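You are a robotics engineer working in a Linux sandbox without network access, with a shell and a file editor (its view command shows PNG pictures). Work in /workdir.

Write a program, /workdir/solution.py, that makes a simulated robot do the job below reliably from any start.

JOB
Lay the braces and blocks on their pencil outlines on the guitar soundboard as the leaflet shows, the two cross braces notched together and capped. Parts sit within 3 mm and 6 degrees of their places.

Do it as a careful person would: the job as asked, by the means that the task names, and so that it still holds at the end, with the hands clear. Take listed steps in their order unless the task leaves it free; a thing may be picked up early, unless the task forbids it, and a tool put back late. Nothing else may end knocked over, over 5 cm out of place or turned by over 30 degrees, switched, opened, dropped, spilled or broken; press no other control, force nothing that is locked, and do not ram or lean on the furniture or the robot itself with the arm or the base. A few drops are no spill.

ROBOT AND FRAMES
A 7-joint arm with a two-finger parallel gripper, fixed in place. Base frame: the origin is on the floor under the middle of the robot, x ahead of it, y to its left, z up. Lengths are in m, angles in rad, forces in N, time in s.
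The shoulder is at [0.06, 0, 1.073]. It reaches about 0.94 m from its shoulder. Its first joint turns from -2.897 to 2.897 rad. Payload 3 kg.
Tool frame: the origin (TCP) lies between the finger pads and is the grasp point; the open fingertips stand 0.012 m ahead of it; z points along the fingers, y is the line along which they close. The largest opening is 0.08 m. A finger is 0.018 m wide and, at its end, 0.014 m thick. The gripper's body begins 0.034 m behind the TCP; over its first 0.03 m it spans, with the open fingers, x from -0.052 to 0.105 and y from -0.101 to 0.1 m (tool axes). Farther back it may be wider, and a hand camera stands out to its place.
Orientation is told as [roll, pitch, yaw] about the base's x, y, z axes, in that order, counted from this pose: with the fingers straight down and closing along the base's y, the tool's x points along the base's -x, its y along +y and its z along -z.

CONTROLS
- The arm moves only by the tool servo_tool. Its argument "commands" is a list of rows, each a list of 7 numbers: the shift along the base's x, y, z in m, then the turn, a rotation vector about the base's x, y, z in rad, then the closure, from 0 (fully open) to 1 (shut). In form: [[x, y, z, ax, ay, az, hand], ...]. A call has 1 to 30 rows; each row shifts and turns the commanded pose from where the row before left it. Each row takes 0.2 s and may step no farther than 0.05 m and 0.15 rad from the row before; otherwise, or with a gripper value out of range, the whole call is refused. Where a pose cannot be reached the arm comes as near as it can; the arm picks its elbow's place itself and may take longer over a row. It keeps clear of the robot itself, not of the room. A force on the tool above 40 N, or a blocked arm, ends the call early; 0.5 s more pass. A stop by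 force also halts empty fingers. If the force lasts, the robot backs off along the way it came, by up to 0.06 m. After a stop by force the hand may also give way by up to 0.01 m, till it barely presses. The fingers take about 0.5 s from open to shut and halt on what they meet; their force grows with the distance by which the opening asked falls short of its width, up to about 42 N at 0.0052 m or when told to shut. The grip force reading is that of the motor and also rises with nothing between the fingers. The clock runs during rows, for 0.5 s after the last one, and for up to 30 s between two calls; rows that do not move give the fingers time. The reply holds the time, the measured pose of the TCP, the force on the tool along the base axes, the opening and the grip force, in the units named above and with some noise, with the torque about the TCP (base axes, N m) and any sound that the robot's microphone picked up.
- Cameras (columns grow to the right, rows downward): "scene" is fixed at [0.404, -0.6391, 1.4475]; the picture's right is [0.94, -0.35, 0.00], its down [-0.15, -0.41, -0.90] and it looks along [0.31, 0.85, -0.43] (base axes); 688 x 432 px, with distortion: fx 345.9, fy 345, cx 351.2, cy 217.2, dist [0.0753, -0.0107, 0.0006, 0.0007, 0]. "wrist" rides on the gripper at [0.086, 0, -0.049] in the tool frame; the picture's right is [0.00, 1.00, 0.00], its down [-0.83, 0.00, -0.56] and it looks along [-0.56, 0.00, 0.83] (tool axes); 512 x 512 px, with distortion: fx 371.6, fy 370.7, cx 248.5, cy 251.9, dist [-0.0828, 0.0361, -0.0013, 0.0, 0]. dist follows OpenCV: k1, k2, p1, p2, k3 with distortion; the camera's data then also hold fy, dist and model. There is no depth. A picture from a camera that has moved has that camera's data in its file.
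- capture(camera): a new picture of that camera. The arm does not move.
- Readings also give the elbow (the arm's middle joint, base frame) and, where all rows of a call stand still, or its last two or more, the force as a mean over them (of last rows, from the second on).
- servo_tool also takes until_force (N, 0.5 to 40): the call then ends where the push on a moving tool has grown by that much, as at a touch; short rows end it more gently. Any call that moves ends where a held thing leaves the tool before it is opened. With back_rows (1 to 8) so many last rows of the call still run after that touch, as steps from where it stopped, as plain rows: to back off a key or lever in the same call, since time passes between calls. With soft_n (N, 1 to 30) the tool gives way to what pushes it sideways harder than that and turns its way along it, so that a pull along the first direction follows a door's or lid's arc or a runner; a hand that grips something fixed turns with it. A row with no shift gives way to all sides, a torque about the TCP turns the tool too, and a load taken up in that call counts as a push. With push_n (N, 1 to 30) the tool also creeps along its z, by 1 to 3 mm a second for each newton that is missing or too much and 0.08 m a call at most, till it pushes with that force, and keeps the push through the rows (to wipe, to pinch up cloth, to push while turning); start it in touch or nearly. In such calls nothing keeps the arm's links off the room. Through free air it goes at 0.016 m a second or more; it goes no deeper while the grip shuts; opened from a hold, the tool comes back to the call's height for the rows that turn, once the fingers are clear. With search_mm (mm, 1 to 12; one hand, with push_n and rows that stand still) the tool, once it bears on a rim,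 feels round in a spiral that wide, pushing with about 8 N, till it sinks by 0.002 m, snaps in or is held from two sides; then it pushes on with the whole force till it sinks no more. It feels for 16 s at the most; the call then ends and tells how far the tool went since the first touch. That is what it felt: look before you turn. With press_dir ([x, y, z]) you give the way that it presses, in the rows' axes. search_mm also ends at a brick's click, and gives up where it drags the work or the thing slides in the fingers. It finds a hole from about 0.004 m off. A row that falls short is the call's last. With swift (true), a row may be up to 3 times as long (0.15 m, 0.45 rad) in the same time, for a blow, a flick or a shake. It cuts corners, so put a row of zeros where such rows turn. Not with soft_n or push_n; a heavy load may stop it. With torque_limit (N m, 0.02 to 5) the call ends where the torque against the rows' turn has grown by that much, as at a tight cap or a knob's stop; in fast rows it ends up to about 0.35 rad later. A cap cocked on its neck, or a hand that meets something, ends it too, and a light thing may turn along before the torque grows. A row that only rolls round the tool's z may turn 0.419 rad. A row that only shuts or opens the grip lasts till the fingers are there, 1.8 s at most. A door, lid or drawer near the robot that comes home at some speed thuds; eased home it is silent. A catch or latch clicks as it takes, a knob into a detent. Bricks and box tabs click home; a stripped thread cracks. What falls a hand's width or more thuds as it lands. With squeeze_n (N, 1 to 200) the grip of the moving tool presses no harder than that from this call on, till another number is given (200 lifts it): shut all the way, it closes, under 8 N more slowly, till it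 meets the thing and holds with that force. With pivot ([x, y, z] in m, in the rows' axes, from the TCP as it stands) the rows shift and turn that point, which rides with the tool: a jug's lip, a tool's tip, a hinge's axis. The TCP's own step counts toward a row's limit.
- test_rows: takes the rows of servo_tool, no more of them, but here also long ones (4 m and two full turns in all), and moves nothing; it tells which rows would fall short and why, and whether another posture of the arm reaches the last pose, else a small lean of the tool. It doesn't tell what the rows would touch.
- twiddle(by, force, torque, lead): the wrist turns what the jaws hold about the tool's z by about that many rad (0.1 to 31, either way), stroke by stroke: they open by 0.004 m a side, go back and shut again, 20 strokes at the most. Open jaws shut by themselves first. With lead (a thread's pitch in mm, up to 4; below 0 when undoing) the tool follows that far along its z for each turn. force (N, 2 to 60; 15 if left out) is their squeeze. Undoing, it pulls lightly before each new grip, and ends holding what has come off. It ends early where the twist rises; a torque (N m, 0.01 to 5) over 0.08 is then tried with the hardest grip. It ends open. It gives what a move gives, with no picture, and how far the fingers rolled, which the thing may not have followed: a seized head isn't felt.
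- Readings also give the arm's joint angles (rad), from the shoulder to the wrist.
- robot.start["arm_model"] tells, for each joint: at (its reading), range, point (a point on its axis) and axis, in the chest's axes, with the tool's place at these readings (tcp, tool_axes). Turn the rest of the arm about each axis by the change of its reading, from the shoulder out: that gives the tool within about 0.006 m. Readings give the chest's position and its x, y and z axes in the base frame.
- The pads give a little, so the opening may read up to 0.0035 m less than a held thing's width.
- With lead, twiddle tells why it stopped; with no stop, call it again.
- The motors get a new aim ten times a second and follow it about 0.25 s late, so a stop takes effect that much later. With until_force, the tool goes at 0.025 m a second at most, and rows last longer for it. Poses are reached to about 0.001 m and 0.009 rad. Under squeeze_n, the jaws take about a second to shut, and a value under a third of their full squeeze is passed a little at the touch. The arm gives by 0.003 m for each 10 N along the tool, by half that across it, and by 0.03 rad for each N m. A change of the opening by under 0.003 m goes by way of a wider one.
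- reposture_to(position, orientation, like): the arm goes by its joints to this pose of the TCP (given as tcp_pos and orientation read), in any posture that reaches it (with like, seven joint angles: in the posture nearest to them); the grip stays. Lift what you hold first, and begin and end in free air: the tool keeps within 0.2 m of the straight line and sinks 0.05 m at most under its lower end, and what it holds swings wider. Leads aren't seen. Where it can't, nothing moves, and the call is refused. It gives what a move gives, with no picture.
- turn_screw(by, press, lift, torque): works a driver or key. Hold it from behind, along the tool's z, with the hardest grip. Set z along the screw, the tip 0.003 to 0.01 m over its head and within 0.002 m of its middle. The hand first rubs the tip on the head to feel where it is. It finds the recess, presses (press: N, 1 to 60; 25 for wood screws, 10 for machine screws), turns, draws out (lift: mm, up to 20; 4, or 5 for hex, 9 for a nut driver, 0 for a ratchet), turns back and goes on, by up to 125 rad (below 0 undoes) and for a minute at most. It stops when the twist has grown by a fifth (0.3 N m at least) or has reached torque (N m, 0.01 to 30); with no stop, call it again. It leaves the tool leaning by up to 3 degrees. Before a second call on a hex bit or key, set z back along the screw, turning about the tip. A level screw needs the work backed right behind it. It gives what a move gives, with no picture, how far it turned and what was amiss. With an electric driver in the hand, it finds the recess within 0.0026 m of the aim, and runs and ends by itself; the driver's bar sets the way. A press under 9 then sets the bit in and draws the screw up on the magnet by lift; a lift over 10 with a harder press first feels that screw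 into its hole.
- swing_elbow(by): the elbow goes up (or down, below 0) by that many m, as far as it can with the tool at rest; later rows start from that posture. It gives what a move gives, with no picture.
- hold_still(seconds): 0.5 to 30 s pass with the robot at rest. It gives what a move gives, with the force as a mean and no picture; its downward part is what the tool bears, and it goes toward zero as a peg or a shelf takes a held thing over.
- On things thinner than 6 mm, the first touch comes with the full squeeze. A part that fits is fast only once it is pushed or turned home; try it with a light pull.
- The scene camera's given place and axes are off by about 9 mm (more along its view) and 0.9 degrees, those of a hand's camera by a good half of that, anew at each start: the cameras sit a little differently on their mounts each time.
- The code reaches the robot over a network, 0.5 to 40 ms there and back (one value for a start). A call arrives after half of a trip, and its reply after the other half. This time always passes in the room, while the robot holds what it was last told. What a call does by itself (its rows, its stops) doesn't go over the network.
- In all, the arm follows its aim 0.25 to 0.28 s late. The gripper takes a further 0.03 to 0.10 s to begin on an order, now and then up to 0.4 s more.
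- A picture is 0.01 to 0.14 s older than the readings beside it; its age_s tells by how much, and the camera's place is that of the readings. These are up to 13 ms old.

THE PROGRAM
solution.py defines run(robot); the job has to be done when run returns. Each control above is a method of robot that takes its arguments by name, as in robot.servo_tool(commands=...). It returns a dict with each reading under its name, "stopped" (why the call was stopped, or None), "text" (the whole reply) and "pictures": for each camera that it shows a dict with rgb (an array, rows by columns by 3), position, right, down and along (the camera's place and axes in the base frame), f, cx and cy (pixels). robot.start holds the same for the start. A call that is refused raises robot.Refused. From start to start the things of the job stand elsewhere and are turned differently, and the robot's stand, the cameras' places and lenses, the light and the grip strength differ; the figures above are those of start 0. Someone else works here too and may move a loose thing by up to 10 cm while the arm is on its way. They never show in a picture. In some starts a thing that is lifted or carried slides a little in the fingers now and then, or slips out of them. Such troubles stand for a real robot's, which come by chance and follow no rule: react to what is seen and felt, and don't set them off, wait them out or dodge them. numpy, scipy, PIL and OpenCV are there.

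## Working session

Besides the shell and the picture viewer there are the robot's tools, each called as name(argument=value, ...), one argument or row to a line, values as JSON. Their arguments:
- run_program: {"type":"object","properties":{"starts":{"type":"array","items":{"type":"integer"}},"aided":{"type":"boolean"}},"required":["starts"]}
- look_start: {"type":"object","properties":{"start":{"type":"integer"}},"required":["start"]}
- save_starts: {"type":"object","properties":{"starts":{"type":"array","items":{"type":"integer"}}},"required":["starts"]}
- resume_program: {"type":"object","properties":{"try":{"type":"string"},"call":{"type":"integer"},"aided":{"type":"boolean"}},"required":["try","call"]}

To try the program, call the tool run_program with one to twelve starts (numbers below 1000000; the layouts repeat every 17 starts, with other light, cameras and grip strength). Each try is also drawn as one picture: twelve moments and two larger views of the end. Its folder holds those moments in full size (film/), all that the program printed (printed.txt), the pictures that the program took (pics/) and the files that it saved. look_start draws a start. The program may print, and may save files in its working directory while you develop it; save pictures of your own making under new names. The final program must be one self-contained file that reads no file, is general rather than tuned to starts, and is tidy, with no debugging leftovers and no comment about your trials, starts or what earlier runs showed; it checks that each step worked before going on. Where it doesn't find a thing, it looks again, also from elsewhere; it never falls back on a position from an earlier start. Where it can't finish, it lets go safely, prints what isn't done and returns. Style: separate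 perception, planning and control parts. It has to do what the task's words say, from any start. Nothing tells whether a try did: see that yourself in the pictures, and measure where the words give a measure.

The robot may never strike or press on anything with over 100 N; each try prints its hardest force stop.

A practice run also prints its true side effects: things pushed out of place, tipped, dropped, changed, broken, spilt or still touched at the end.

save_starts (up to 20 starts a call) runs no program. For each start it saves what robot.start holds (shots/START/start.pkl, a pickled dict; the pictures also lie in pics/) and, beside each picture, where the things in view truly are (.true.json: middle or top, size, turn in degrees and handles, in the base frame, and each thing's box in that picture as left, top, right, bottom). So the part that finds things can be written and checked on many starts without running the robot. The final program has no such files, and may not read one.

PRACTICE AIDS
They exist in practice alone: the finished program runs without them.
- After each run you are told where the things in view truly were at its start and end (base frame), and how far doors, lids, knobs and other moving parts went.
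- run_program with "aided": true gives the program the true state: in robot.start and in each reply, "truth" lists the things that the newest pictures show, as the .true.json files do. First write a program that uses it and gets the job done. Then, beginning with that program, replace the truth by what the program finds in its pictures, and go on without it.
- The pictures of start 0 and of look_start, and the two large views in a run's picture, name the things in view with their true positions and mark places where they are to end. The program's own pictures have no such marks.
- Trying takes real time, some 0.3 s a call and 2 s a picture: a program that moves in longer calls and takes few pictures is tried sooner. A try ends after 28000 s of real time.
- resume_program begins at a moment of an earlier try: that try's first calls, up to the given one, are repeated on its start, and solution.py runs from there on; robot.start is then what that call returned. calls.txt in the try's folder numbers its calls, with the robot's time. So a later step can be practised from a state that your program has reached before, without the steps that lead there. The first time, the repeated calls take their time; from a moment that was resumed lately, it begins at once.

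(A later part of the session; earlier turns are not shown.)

```bash
cd /workdir && cat src/60_control.py src/70_job.py; cat dev/t_rec.py dev/t_all.py dev/lib.py dev/build.sh
```

```text
# ======================================================================================
# Control: the arm and the hand
# ======================================================================================

class Trouble(Exception):
    """A step didn't go as planned."""


class Arm:
    """Moves the tool through poses, and keeps the last readings.

    Rows are steps of the commanded pose, which the robot doesn't tell; aim is an estimate
    of it, drawn toward the measured pose after each call.
    """

    def __init__(self, robot):
        self.robot, self.kinematics = robot, Kinematics(robot.start)
        self.reading = robot.start
        self.aim = self.pose
        self.closure = max(0.0, 1 - self.opening / FULL_OPENING)

    @property
    def pose(self):
        axes = Rotation.from_euler("xyz", self.reading["orientation"]).as_matrix()
        return frame(self.reading["tcp_pos"], axes) @ FINGERS_DOWN

    @property
    def opening(self):
        return self.reading["width"]

    def error(self, goal):
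        """The shift and the turn that are left to the goal."""
        return goal[:3, 3] - self.pose[:3, 3], rotation_vector(goal @ inverse(self.pose))

    def send(self, path, **options):
        """One call along a path that begins at the aim; tells why it was stopped, if it was."""
        rows = [[*(b[:3, 3] - a[:3, 3]), *rotation_vector(b @ inverse(a)), self.closure] for a, b in zip(path, path[1:])]
        self.reading = self.robot.servo_tool(commands=np.array(rows).tolist(), **options)
        gap, spin = self.error(path[-1])
        travel = np.abs(path[-1] - path[0]).max()
        if self.reading["stopped"] or np.linalg.norm(gap) > 4 * MM or np.linalg.norm(spin) > 0.03:
            share = 1
        else:
            share = 0 if travel == 0 else 0.35 if travel < 0.03 else 0.1
        self.aim = frame(path[-1][:3, 3] - share * gap, (turn(*-share * spin) @ path[-1])[:3, :3])
        return self.reading["stopped"]

    def follow(self, poses, step=0.045, **options):
        """Go through the poses on straight lines; tells why it was stopped, if it was."""
        for _ in range(12):
            path, reached = [self.aim], 0
            for pose in poses:
                path += between(path[-1], pose, step)
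                reached += len(path) <= 31
            stopped = self.send(path[:31], **options)
            poses = poses[reached:]
            if stopped or not poses:
                return stopped
        return "no headway"

    def go(self, poses, step=0.045):
        """Move through free air."""
        for last_try in (False, True):
            stopped = self.follow(poses, step)
            if stopped:
                raise Trouble(f"the arm was stopped: {stopped}")
            gap, spin = self.error(poses[-1])
            if np.linalg.norm(gap) < 0.008 and np.linalg.norm(spin) < 0.06:
                return
            if last_try or np.linalg.norm(gap) > 0.04:
                raise Trouble("the arm fell short")
            poses = poses[-1:]

    def travel(self, route, step=0.045):
        """Go along a route leg by leg, keeping the elbow up."""
        for goal in route:
            legs = between(self.aim, goal, 0.35, 1.3)
            for pose in legs if np.abs(goal - self.aim).max() > 0.003 else []:
                self.go([pose], step)
                if abs(self.reading["joint angles"][2]) > 0.5:
                    self.raise_elbow()

    def raise_elbow(self):
        try:
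            self.reading = self.robot.swing_elbow(by=0.3)
        except self.robot.Refused:
            return
        self.aim = self.pose

    def settle(self, goal, within, tries=5):
        """The joints stick a little, so nudge the tool till it rests near enough."""
        for _ in range(tries):
            self.go([goal])
            gap, spin = self.error(goal)
            if np.abs(gap).max() < within and np.abs(spin).max() < 0.008:
                return

    def feel(self, goal, force, step=0.001):
        """Creep toward the goal till something bears on the tool; tells whether something did."""
        return self.follow([goal], step, until_force=force) is not None

    def open_to(self, opening):
        self.closure = float(np.clip(1 - opening / FULL_OPENING, 0, 1))
        self.send([self.aim] * 3)

    def shut(self, squeeze):
        self.closure = 1.0
        self.send([self.aim] * 5, squeeze_n=squeeze)

    def picture(self):
        return View(self.robot.capture(camera="wrist")["pictures"]["wrist"], self.pose, self.opening)


# ======================================================================================
# The job
# ======================================================================================

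SQUEEZE = 20
CRISP_ENOUGH = 0.3


class Job:
    def __init__(self, robot):
        self.robot, self.arm = robot, Arm(robot)
        self.kinematics = self.arm.kinematics
        self.parts, self.laid = [], {}

    # ---- looking ----

    def find_board(self):
        arm = self.arm
        _, board = find_soundboard(View(self.robot.start["pictures"]["scene"]), shift(SHOULDER[0], 0, USUAL_HEIGHT), 0.85)
        bearing = azimuth(board[:3, 3])
        arm.travel([shift(z=max(0, 1.08 - arm.pose[2, 3])) @ arm.pose, aimed_at(board[:3, 3], 0.38, bearing, 0.45)])
        views = [arm.picture()]
        _, board = find_soundboard(views[0], board, 0.12)
        for distance, heading, pitch in [(0.26, -1.5, 0), (0.22, -0.6, 0.45), (0.22, 0.3, 0), (0.26, 1.5, 0),
                                         (0.30, 2.9, 0.1), (0.24, 1.2, 0.5)]:
            arm.travel([aimed_at(board[:3, 3], distance, bearing + heading, pitch)])
            views.append(arm.picture())
        self.calibration = Calibration(views, board)
        self.board = self.calibration.board
        self.bench = Bench(self.board)

    def picture(self):
        return self.calibration.correct(self.arm.picture())

    def hand(self):
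        return np.vstack([HAND_BODY, finger_points(0, round(self.arm.opening, 2) + 0.005)])

    def look(self, eye, target):
        route = plan_view(self.kinematics, Room(self.bench, self.parts), self.arm.aim, eye, target, self.hand())
        if route is None:
            return []
        self.arm.travel(route)
        return [self.picture()]

    def survey(self):
        self.arm.open_to(FULL_OPENING)
        views = []
        for row, x in enumerate((0.13, -0.02, -0.17)):
            for y in np.linspace(-0.55, 0.55, 6)[::1 - 2 * (row % 2)]:
                views += self.look(apply(self.board, (x, 0.93 * y, 0.34)), apply(self.board, (1.15 * x + 0.03, y, 0)))
        risers, self.bench = self.bench.risers, Bench(self.board, views)
        for riser in risers:
            self.bench.add_riser(riser)
        self.parts = list(self.laid.values())
        self.search(views)

    def search(self, views):
        wanted = [shape for shape, _ in PLACES]
        for part in self.parts:
            if part.shape in wanted:
                wanted.remove(part.shape)
        found = find_parts(views, self.bench, wanted, self.parts)
        for part in found:
            self.parts.append(set_level(part, self.bench, 4 * MM) or part)
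            self.bench.note_riser_under(self.parts[-1])
        return found

    def others(self, part):
        return [other for other in self.parts if other is not part]

    def examine(self, part):
        """Measure a part from three sides."""
        distance = max(0.16, 0.85 * part.shape.size[0]) + part.shape.size[2]
        views = []
        for bearing in (1.9, 0.3, -1.25):
            eye = apply(part.level @ turn(z=bearing), distance * np.array([0.57, 0, 0.82]))
            views += self.look(eye, part.middle)
        found = identify(part, views, self.others(part) + self.bench.risers, self.bench)
        if found.fit < CRISP_ENOUGH:
            self.parts.remove(part)
            self.search(views)
            raise Trouble(f"the {part.shape.name} isn't where it was seen")
        part.shape, part.pose = found.shape, found.pose

    # ---- handling ----

    def move_to(self, goal, room, points, step=0.045):
        route = plan_route(self.kinematics, room, self.arm.aim, goal, points, 0.025)
        if route is None:
            raise Trouble("there is no way for the arm")
        self.arm.travel(route, step)

    def take(self, part, grasp):
        arm, pick = self.arm, part.pose @ grasp.hold
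        self.move_to(shift(z=0.06) @ pick, Room(self.bench, self.parts), self.hand())
        arm.open_to(grasp.opening)
        check = fit_part(part, [self.picture()], self.others(part) + self.bench.risers, RESTING * 0.1, (10, 6, 4))
        if check.fit < 0.3 or part.shape.distance(check.pose, part.pose) > 4 * MM:
            raise Trouble(f"the {part.shape.name} has been moved")
        arm.settle(shift(z=0.006 + part.corners[:, 2].max() - (pick[2, 3] - FINGERTIP)) @ pick, 0.8 * MM)
        arm.feel(pick, 3, 0.002)
        if arm.error(pick)[0][2] < -2 * MM:
            raise Trouble(f"the fingers met something over the {part.shape.name}")
        arm.shut(SQUEEZE)
        if not -3.5 * MM < arm.opening - grasp.width < 1.5 * MM:
            raise Trouble(f"the fingers didn't shut on the {part.shape.name}")
        return inverse(arm.pose) @ centred(part, arm.pose)

    def carry(self, part, grasp):
        arm = self.arm
        held = self.take(part, grasp)
        self.picture()
        place = grasp.goal @ inverse(held)
        room = Room(self.bench, self.others(part))
        load = np.vstack([self.hand(), apply(held, part.shape.skin(0.003))])
        arm.go([shift(z=0.01) @ arm.aim], 0.005)
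        self.move_to(shift(z=0.025) @ place, room, load, 0.03)
        self.picture()
        if part.shape is UPPER:
            self.mate(place)
        else:
            self.set_down(place)
        part.pose = arm.pose @ held
        self.picture()
        self.let_go(grasp.width)

    def set_down(self, place):
        arm = self.arm
        for _ in range(4):
            arm.settle(shift(z=0.004) @ place, 0.6 * MM)
            arm.feel(shift(z=-0.004) @ place, 2.5)
            if np.abs(arm.error(place)[0][:2]).max() < 0.8 * MM:
                break

    def mate(self, place):
        arm = self.arm
        for attempt in range(12):
            arm.settle(shift(z=max(0.003, min(0.018, arm.pose[2, 3] - place[2, 3] + 0.002))) @ place, 0.4 * MM)
            arm.feel(shift(z=-0.003) @ place, 3)
            if arm.pose[2, 3] - place[2, 3] < 1.5 * MM:
                return
        raise Trouble("the notches don't meet")

    def let_go(self, width):
        arm = self.arm
        arm.open_to(min(width + RELEASE_GAP, FULL_OPENING))
        arm.go([shift(z=0.03) @ arm.aim], 0.006)

    # ---- the steps ----

    def goal(self, number):
        shape, place = PLACES[number]
        if shape in (UPPER, CAP):
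            under = next(n for n, (s, _) in enumerate(PLACES) if s is LOWER)
            return self.laid[under].pose @ inverse(PLACES[under][1]) @ place
        return self.board @ place

    def lay(self, number):
        shape = PLACES[number][0]
        for attempt in range(6):
            try:
                goal = self.goal(number)
                spare = [p for p in self.parts if p.shape is shape and p not in self.laid.values()]
                if not spare:
                    self.survey()
                    continue
                part = min(spare, key=lambda p: np.linalg.norm(p.middle - goal[:3, 3]))
                self.examine(part)
                if part.shape is not shape:
                    continue
                if lies_at(part, goal):
                    self.laid[number] = part
                    return True
                grasp = plan_grasp(self.kinematics, Room(self.bench, self.others(part)), part, goal)
                if grasp is None:
                    raise Trouble(f"there is no way to hold the {shape.name}")
                self.carry(part, grasp)
            except Trouble as trouble:
                print(trouble)
                self.let_go(self.arm.opening + 0.003)
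        return False
import pickle,time
np.set_printoptions(suppress=True,linewidth=190,precision=2)
LOG=[];TAG=['cal'];TRUTH=[[]]
def _picture(self):
    r=self.robot.capture(camera='wrist'); p=dict(r['pictures']['wrist'])
    TRUTH[0]=r.get('truth') or []
    LOG.append(dict(tag=TAG[0],pic=p,tool=self.pose,opening=self.opening,truth=r.get('truth'),joints=self.reading['joint angles'],aim=self.aim))
    return View(p,self.pose,self.opening)
Arm.picture=_picture
def _wrap(cls,name,before=None,after=None):
    f=getattr(cls,name)
    def g(self,*a,**k):
        if before: before(self,*a,**k)
        r=f(self,*a,**k)
        if after: after(self,r,*a,**k)
        return r
    setattr(cls,name,g)
def _true(pt):
    if not TRUTH[0]: return None
    return min(TRUTH[0],key=lambda t:np.linalg.norm(np.array(t.get('centre',(9,9,9)))-pt))
def _tag(n): TAG[0]=n
_wrap(Job,'survey',lambda s,*a:_tag('survey%d'%len(LOG) if s.parts else 'survey'),lambda s,r,*a:print('survey',len(s.parts),'parts'))
def _ex(s,r,p):
    t=_true(p.middle); loc=inverse(s.board)@p.pose
    print('  examined',p.shape.name,(apply(inverse(s.board),p.middle)*1e3).round(1),'yaw %.1f tilt %.1f'%(np.degrees(np.arctan2(loc[1,0],loc[0,0])),np.degrees(np.arccos(np.clip(loc[2,2],-1,1)))),'err',t and ((p.middle-t['centre'])*1e3).round(1),'t',s.arm.reading['t'],'pic',len(LOG))
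_wrap(Job,'examine',lambda s,p:_tag('close%d'%len(LOG)),_ex)
_wrap(Job,'take',lambda s,p,g:(_tag('take%d'%len(LOG)),print('  take',(g.hold[:3,3]*1e3).round(1),'lean %.0f'%np.degrees(np.arccos(-g.hold[2,2])),'open',g.opening)),lambda s,r,p,g:print('  held w %.1f f %.1f'%(s.arm.opening*1e3,s.arm.reading['grip_force']),(r[:3,3]*1e3).round(1)))
_wrap(Arm,'feel',None,lambda s,r,g,*a:print('   feel',r,(-s.error(g)[0]*1e3).round(2),np.degrees(-s.error(g)[1]).round(2),s.reading['wrist_force']))
_wrap(Arm,'raise_elbow',lambda s:_e.__setitem__(0,(s.reading['joint angles'][2],s.pose)),lambda s,r:ELB.append((round(_e[0][0],1),round(s.reading['joint angles'][2],1),round(np.linalg.norm(s.error(_e[0][1])[0])*1e3))))
_e=[0];ELB=[]
def dump(job,robot):
    print('elbow',len(ELB),ELB[:25])
    pickle.dump(dict(log=LOG,board=job.board,truth=robot.start.get('truth'),parts=[(p.shape.name,p.pose) for p in job.parts]),open('rec.pkl','wb'))
def run(robot):
    job=Job(robot)
    try:
        job.find_board(); job.survey()
        for n in range(17):
            print('PLACE',n,PLACES[n][0].name); 
            if not job.lay(n): print('FAILED'); break
    finally:
        dump(job,robot)
import sys,pickle,glob,time,os,json
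sys.path.insert(0,'/workdir/dev')
from mont import mont
for _f in sorted(glob.glob('/workdir/src/*.py')): exec(compile(open(_f).read(),_f,'exec'))
np.set_printoptions(suppress=True,linewidth=170,precision=3)
NAMES={'rosewood bridge plate':PLATE,'wide flat brace':FLAT,'soundhole strip':STRIP,'short soundhole block':SHORT,'lower cross brace':LOWER,'upper cross brace':UPPER,'rosewood lap cap':CAP,'thick upper bar':THICK,'long tone bar':TONE,'neck block':NECK,'tail block':TAIL,'finger brace':FINGER}
class Rec:
    def __init__(self,i):
        f=i if isinstance(i,str) and not i.isdigit() else f'/workdir/rec/{i}.pkl'
        if os.path.isdir(f): f+='/rec.pkl'
        self.r=r=pickle.load(open(f,'rb')); self.log=r['log']; self.tags=[l['tag'] for l in self.log]
        self.calviews=[self.raw(n) for n,t in enumerate(self.tags) if t=='cal']
        self.cal=Calibration(self.calviews,r['board']); self.board=self.cal.board
        self.truth=[]
        for l in [r]+[l for l in self.log if l['tag'] in('cal','survey')][:25]:
            for t in l['truth'] or []:
                if t['name'] in NAMES and not any(t['name']==u['name'] and np.allclose(t['centre'],u['centre'],atol=0.003) for u in self.truth): self.truth.append(t)
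    def raw(self,n): l=self.log[n]; return View(l['pic'],l['tool'],l['opening'])
    def view(self,n): return self.cal.correct(self.raw(n))
    def views(self,tag,most=30): return [self.view(n) for n in [n for n,t in enumerate(self.tags) if t==tag][:most]]
def tpose(t):
    s=NAMES[t['name']]; yaw=t['yaw']+(90 if s in(PLATE,NECK,TAIL) else 0)
    return shift(*t['centre'])@turn(z=np.radians(yaw))@shift(*-s.middle)
def u8(a): return np.clip(a,0,255).astype(np.uint8)[...,::-1].copy()
def draw(part,view,size=330,others=(),marks=None,gain=1.3):
    px=view.project(part.corners); c=(px.max(0)+px.min(0))/2; h=min(np.ptp(px,axis=0).max()/2+14,256); c=np.clip(c,h,512-h); k=size/(2*h)
    M=np.array([[k,0,(h-c[0])*k],[0,k,(h-c[1])*k]])
    im=cv2.warpAffine(u8(view.rgb*gain),M,(size,size),flags=cv2.INTER_CUBIC)
    pts,pix,out,ol,room=visible_edges(part,view,others,0.002)
    for p,o in zip(pix,ol): cv2.circle(im,tuple(np.round((M@[*p,1])*16).astype(int)),10,(255,255,0) if o else (255,0,255),-1,cv2.LINE_AA,4)
    return im
#!/bin/bash
cd /workdir; cat src/*.py "$@" > solution.py; python3 -m py_compile solution.py
```

View /workdir/start0/pics/000_scene.png

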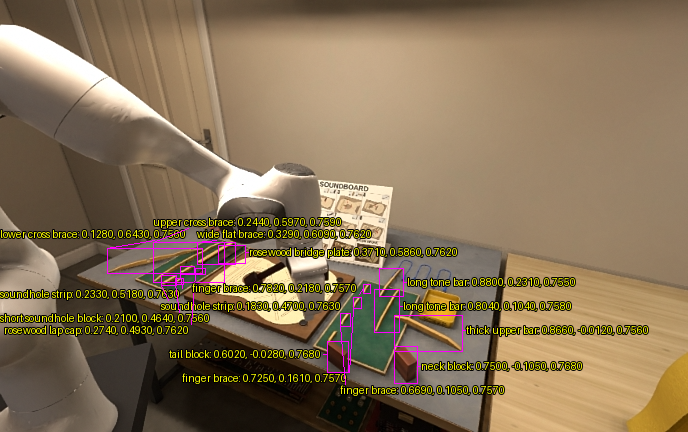

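```bash
cd /workdir && ls runs | tail -20; cat dev/pg.py; cat dev/det.py; cat dev/hand.py; cat runs/011_start2/printed.txt | head -80; head -30 tab.txt
```

```text
007_start7
007_start8
008_start10
008_start11
008_start12
008_start13
008_start14
008_start15
008_start16
008_start9
009_start4
010_start17
010_start21
010_start23
010_start24
010_start28
010_start32
011_start2
011_start3
011_start9
exec(open('dev/lib.py').read())
SH={s.name:s for s in NAMES.values()}
for i in map(int,sys.argv[1:]):
    cal,views,tags,truth=load(i); r=pickle.load(open(f'rec/{i}.pkl','rb'))
    kin=Kinematics(pickle.load(open(f'shots/{i%17}/start.pkl','rb')))
    b=Bench(cal.board,[v for v,t in zip(views,tags) if t=="survey"])
    parts=[Part(SH[n],p) for n,p in r['parts']]
    parts=[set_level(p,b,0.004) or p for p in parts]
    for p in parts: b.note_riser_under(p)
    laid=[]
    for shape,place in PLACES:
        goal=cal.board@place; c=[p for p in parts if p.shape is shape and p not in laid]
        if not c: continue
        p=c[0]; t=time.time()
        g=plan_grasp(kin,Room(b,[q for q in parts if q is not p]),p,goal)
        print(i,shape.name,g and ((g.hold[:3,3]*1e3).round(1),'lean %.0f'%np.degrees(np.arccos(-g.hold[2,2])),g.width,g.opening),'%.1fs'%(time.time()-t))
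        p.pose=goal; laid.append(p)
exec(open('dev/lib.py').read())
def report(parts,truth,verbose=False):
    used=set()
    for t in truth:
        s=NAMES[t['name']]; c=np.array(t['centre'])
        if not parts: print('   MISSING',t['name']); continue
        p=min(parts,key=lambda p:np.linalg.norm(p.middle-c)); d=(p.middle-c)*1e3; used.add(p)
        tilt=np.degrees(np.arccos(np.clip(p.pose[2,2],-1,1)))
        yaw=np.degrees(np.arctan2(p.pose[1,0],p.pose[0,0]))-t['yaw']-(90 if s in(PLATE,NECK,TAIL) else 0)
        per=360 if s in(LOWER,UPPER,PLATE) else 180; yaw=(yaw+per/2)%per-per/2
        bad=p.shape is not s or np.abs(d).max()>2.5 or abs(tilt-t['tilt'])>4 or abs(yaw)>4 
        if bad or verbose: print('  ','BAD' if bad else '   ',t['name'],'->',p.shape.name,d.round(1),'tilt',round(tilt,1),t['tilt'],'yaw',round(yaw,1),'fit %.2f seen %.1f'%(p.fit,p.seen))
    for p in parts:
        if p not in used and p.shape is not FINGER: print('   extra',p.shape.name,p.middle,'fit %.2f'%p.fit)
if __name__=='__main__':
  for i in sys.argv[2:]:
    R=Rec(i); vs=R.views('survey',18); t=time.time()
    b=Bench(R.board,vs); t1=time.time()
    parts=find_parts(vs,b,[s for s,_ in PLACES],[])
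    print(i,len(parts),'t %.1f %.1f'%(t1-t,time.time()-t1),[(m[:2,3].round(3),float(np.degrees(rotation_vector(m))[2].round(1))) for m in b.mats],flush=True)
    report(parts,R.truth,sys.argv[1]=='v'); print('   fits',' '.join('%s %.2f'%(p.shape.name[:3],p.fit) for p in parts)); pickle.dump([(p.shape.name,p.pose) for p in parts],open(f'rec/{i}.parts','wb')); del R,vs
exec(open('dev/lib.py').read())
r=pickle.load(open(sys.argv[1]+'/rec.pkl','rb'))
last=None
for n,l in enumerate(r['log']):
    if l['tag'].startswith('take') and l['truth']:
        ts=[t for t in l['truth'] if t['name'] in NAMES]
        if not ts: continue
        t=min(ts,key=lambda t:np.linalg.norm(np.array(t['centre'])-l['tool'][:3,3]))
        if last!=l['tag']: print(l['tag'],t['name']); last=l['tag']; continue
        print('   ',n,'in tool',(apply(inverse(l['tool']),t['centre'])*1e3).round(1),'z',t['centre'][2],t.get('z_range',t.get('z')),'tilt',t['tilt'],'tool z %.4f'%l['tool'][2,3])
print(t)
survey 16 parts
PLACE 0 wide flat brace
  examined wide flat brace [ 75.6 313.3  -1.5] yaw 179.6 tilt 0.0 err [-0.1  0.4  0.5] t 117.0 pic 28
  take [ 0.  0. 13.] lean 0 open 0.023
   feel False [1.51 0.89 0.65] [0.   0.4  0.09] [-0.3, 0.4, -0.1]
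  held w 15.1 f 18.2 [ 1.4  0.  13.9]
   feel True [ 0.93 -0.01  3.8 ] [ 0.12 -0.12  0.07] [-1.1, 0.7, 0.6]
   feel True [-0.37  0.09  3.8 ] [-0.08  0.08 -0.05] [0.5, 0.3, 0.7]
  examined wide flat brace [ -0.3 146.8   2.5] yaw 180.0 tilt 0.0 err [-0.4 -0.2  0.5] t 157.7 pic 35
PLACE 1 bridge plate
  examined bridge plate [ 90.4 267.2  -2. ] yaw -0.3 tilt 0.0 err [-0.1  0.1 -0. ] t 171.8 pic 38
  take [-0.  0. 13.] lean 0 open 0.044
   feel False [-0.21 -0.41 -0.86] [ 0.08 -0.08 -0.18] [-1.1, 0.4, -1.3]
  held w 31.1 f 18.8 [-0.4  0.  12.1]
   feel True [ 0.13 -0.07  4.1 ] [ 0.12 -0.28  0.24] [-0.2, 0.2, 0.9]
  examined bridge plate [  0.4 -54.1   2. ] yaw 0.2 tilt 0.0 err [-0.3 -0.1 -0. ] t 212.3 pic 45
PLACE 2 short soundhole block
  examined short soundhole block [ 32.5 374.5  -6.5] yaw 61.7 tilt 0.0 err [0.2 0.4 1.5] t 231.2 pic 48
  take [-0.   0.  13.3] lean 0 open 0.019
   feel False [ 0.08  0.09 -0.75] [-0.13 -0.16  0.01] [0.3, 0.0, -0.6]
  held w 6.1 f 25.8 [ 0.   0.  12.4]
   feel True [-1.08 -0.76  4.8 ] [ 0.28 -0.28 -0.11] [0.1, -0.4, 0.0]
   feel True [ 0.22 -0.66  4.9 ] [-0.08  0.08 -0.05] [0.0, 0.1, 0.0]
  examined short soundhole block [-0.7 25.2  4.4] yaw -0.4 tilt 0.5 err [0.  0.3 0.3] t 277.6 pic 55
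PLACE 3 soundhole strip
  examined soundhole strip [-56.2 313.9  -1. ] yaw 179.8 tilt 0.0 err [ 0.1 -0.2 -0. ] t 288.6 pic 58
  take [ 0.  0. 13.] lean 0 open 0.022
   feel False [-0.49 -0.65 -0.35] [-0.16  0.    0.14] [0.2, 0.1, -0.2]
  held w 9.0 f 18.0 [-0.9  0.  12.6]
   feel True [0.4  0.18 3.7 ] [-0.04 -0.04 -0.15] [-0.6, -0.5, -0.5]
  examined soundhole strip [52.7 90.   3. ] yaw -90.2 tilt 0.0 err [ 0.1 -0.1 -0. ] t 330.3 pic 65
PLACE 4 soundhole strip
  examined soundhole strip [-126.2  314.3   -1. ] yaw 179.6 tilt 0.0 err [ 0.1 -0.2 -0. ] t 344.2 pic 68
  take [ 0.  0. 13.] lean 0 open 0.022
   feel False [-1.92  0.32 -0.25] [ 0.16 -0.    0.11] [0.9, 0.3, 0.5]
  held w 9.1 f 19.1 [-1.1 -0.  12.7]
   feel True [ 0.04 -0.37  3.3 ] [ 0.08 -0.08 -0.04] [-0.4, 0.1, 0.5]
  examined soundhole strip [-52.1  89.7   3. ] yaw -90.0 tilt 0.0 err [ 0.  -0.2 -0. ] t 384.2 pic 75
PLACE 5 lower cross brace
  examined lower cross brace [  5.9 407.5  -4.8] yaw -0.4 tilt 0.1 err [ 0.1  0.  -0.9] t 406.5 pic 78
  take [-0.   0.  16.9] lean 0 open 0.019
   feel False [ 1.04  0.6  -0.81] [ 0.06  0.03 -0.04] [0.5, 0.8, -0.1]
  held w 6.3 f 26.4 [ 1.2 -0.  16.1]
   feel True [-1.3  -0.52  3.46] [-0.24  0.12  0.13] [-1.0, 0.0, 0.7]
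   feel True [0.   0.18 3.76] [-0.11 -0.1  -0.16] [-0.6, 1.0, 0.7]
  examined lower cross brace [ 21.3 -18.8   7.1] yaw -42.3 tilt 0.1 err [-0.4 -0.3  0.1] t 457.4 pic 85
PLACE 6 upper cross brace
  examined upper cross brace [ 84.8 449.9 -17. ] yaw 178.5 tilt 0.2 err [ 0.1 -0.3 -0. ] t 472.6 pic 88
there is no way to hold the upper cross brace
  examined upper cross brace [ 84.9 449.9 -16.7] yaw 178.5 tilt 0.2 err [ 0.1 -0.2  0.3] t 494.4 pic 91
there is no way to hold the upper cross brace
  examined upper cross brace [ 85.  450.  -16.7] yaw 178.5 tilt 0.1 err [ 0.2 -0.1  0.2] t 515.8 pic 94
there is no way to hold the upper cross brace
  examined upper cross brace [ 85.  450.  -16.5] yaw 178.5 tilt 0.2 err [ 0.2 -0.1  0.4] t 537.3 pic 97
there is no way to hold the upper cross brace
  examined upper cross brace [ 84.8 450.  -17. ] yaw 178.5 tilt 0.2 err [ 0.  -0.2 -0. ] t 558.5 pic 100
there is no way to hold the upper cross brace
  examined upper cross brace [ 84.9 450.  -16.5] yaw 178.5 tilt 0.2 err [ 0.  -0.1  0.5] t 583.1 pic 103
there is no way to hold the upper cross brace
FAILED
elbow 13 [(0.6, 0.6, 0), (0.6, 0.6, 0), (0.8, 0.5, 1), (0.6, 0.6, 1), (0.6, 0.6, 0), (0.6, 0.4, 1), (0.7, 0.2, 1), (-0.8, -0.2, 1), (0.6, 0.5, 0), (0.7, 0.2, 0), (0.7, 0.2, 1), (-0.5, -0.4, 0), (-0.6, -0.5, 1)]
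== 0 [0.5204, -0.0559, 0.9852] [0.0, 0.0, 0.0] [-0.0001, 0.0, 1.0731] [ 0.404  -0.6391  1.4475] (432, 688, 3) (512, 512, 3) 371.6 [-0.0877  0.      0.0483] [ 5.630e-01 -6.000e-04 -8.264e-01]
   rosewood bridge plate    [0.371, 0.586, 0.762] [0.032, 0.138, 0.004] -46.0 0 [0.76, 0.764]
   wide flat brace          [0.329, 0.609, 0.762] [0.168, 0.016, 0.005] 44.0 0 [0.76, 0.765]
   soundhole strip          [0.233, 0.518, 0.763] [0.046, 0.01, 0.006] 44.0 0 [0.76, 0.766]
   soundhole strip          [0.183, 0.47, 0.763] [0.046, 0.01, 0.006] 44.0 0 [0.76, 0.766]
   short soundhole block    [0.21, 0.464, 0.756] [0.024, 0.007, 0.009] 50.0 0 [0.752, 0.761]
   lower cross brace        [0.128, 0.643, 0.756] [0.3, 0.007, 0.015] 6.0 5 [0.74, 0.772]
   upper cross brace        [0.244, 0.597, 0.759] [0.3, 0.007, 0.015] 44.0 0 [0.752, 0.767]
   rosewood lap cap         [0.274, 0.493, 0.762] [0.036, 0.007, 0.005] 44.0 0 [0.76, 0.765]
   thick upper bar          [0.866, -0.012, 0.756] [0.194, 0.01, 0.016] 127.0 5 [0.74, 0.771]
   long tone bar            [0.804, 0.104, 0.758] [0.204, 0.006, 0.012] 45.0 0 [0.752, 0.764]
   long tone bar            [0.88, 0.231, 0.755] [0.204, 0.006, 0.012] -138.0 5 [0.74, 0.77]
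   neck block               [0.75, -0.105, 0.768] [0.028, 0.052, 0.056] -172.0 0 [0.74, 0.796]
   tail block               [0.602, -0.028, 0.768] [0.016, 0.056, 0.056] 28.0 0 [0.74, 0.796]
   finger brace             [0.782, 0.218, 0.757] [0.05, 0.006, 0.01] 45.0 0 [0.752, 0.762]
   finger brace             [0.725, 0.161, 0.757] [0.05, 0.006, 0.01] 45.0 0 [0.752, 0.762]
   finger brace             [0.669, 0.105, 0.757] [0.05, 0.006, 0.01] 45.0 0 [0.752, 0.762]
== 1 [0.4344, 0.2164, 1.0793] [0.0, 0.0, 0.0] [0.0, 0.0001, 1.0731] [0.0598 0.6437 1.2879] (432, 688, 3) (512, 512, 3) 371.6 [-0.0873  0.0007  0.0485] [ 0.562  -0.0009 -0.8272]
   rosewood bridge plate    [0.572, 0.207, 0.762] [0.032, 0.138, 0.004] -90.0 0 [0.76, 0.764]
   wide flat brace          [0.557, 0.253, 0.762] [0.168, 0.016, 0.005] 0.0 0 [0.76, 0.765]
   soundhole strip          [0.425, 0.253, 0.763] [0.046, 0.01, 0.006] 0.0 0 [0.76, 0.766]
   soundhole strip          [0.355, 0.253, 0.763] [0.046, 0.01, 0.006] 0.0 0 [0.76, 0.766]
   short soundhole block    [0.301, -0.049, 0.744] [0.024, 0.007, 0.009] -129.0 0 [0.74, 0.749]
   lower cross brace        [0.508, 0.403, 0.748] [0.3, 0.007, 0.015] -179.0 0 [0.74, 0.755]
   upper cross brace        [0.605, 0.35, 0.759] [0.3, 0.007, 0.015] -11.0 0 [0.752, 0.767]
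   rosewood lap cap         [0.437, 0.207, 0.762] [0.036, 0.007, 0.005] 0.0 0 [0.76, 0.765]
   thick upper bar          [0.542, -0.487, 0.76] [0.194, 0.01, 0.016] 0.0 0 [0.752, 0.768]
   long tone bar            [0.542, -0.445, 0.758] [0.204, 0.006, 0.012] 0.0 0 [0.752, 0.764]
   long tone bar            [0.309, -0.209, 0.746] [0.204, 0.006, 0.012] 90.0 0 [0.74, 0.752]
   neck block               [0.35, -0.458, 0.78] [0.028, 0.052, 0.056] 89.0 0 [0.752, 0.808]
```

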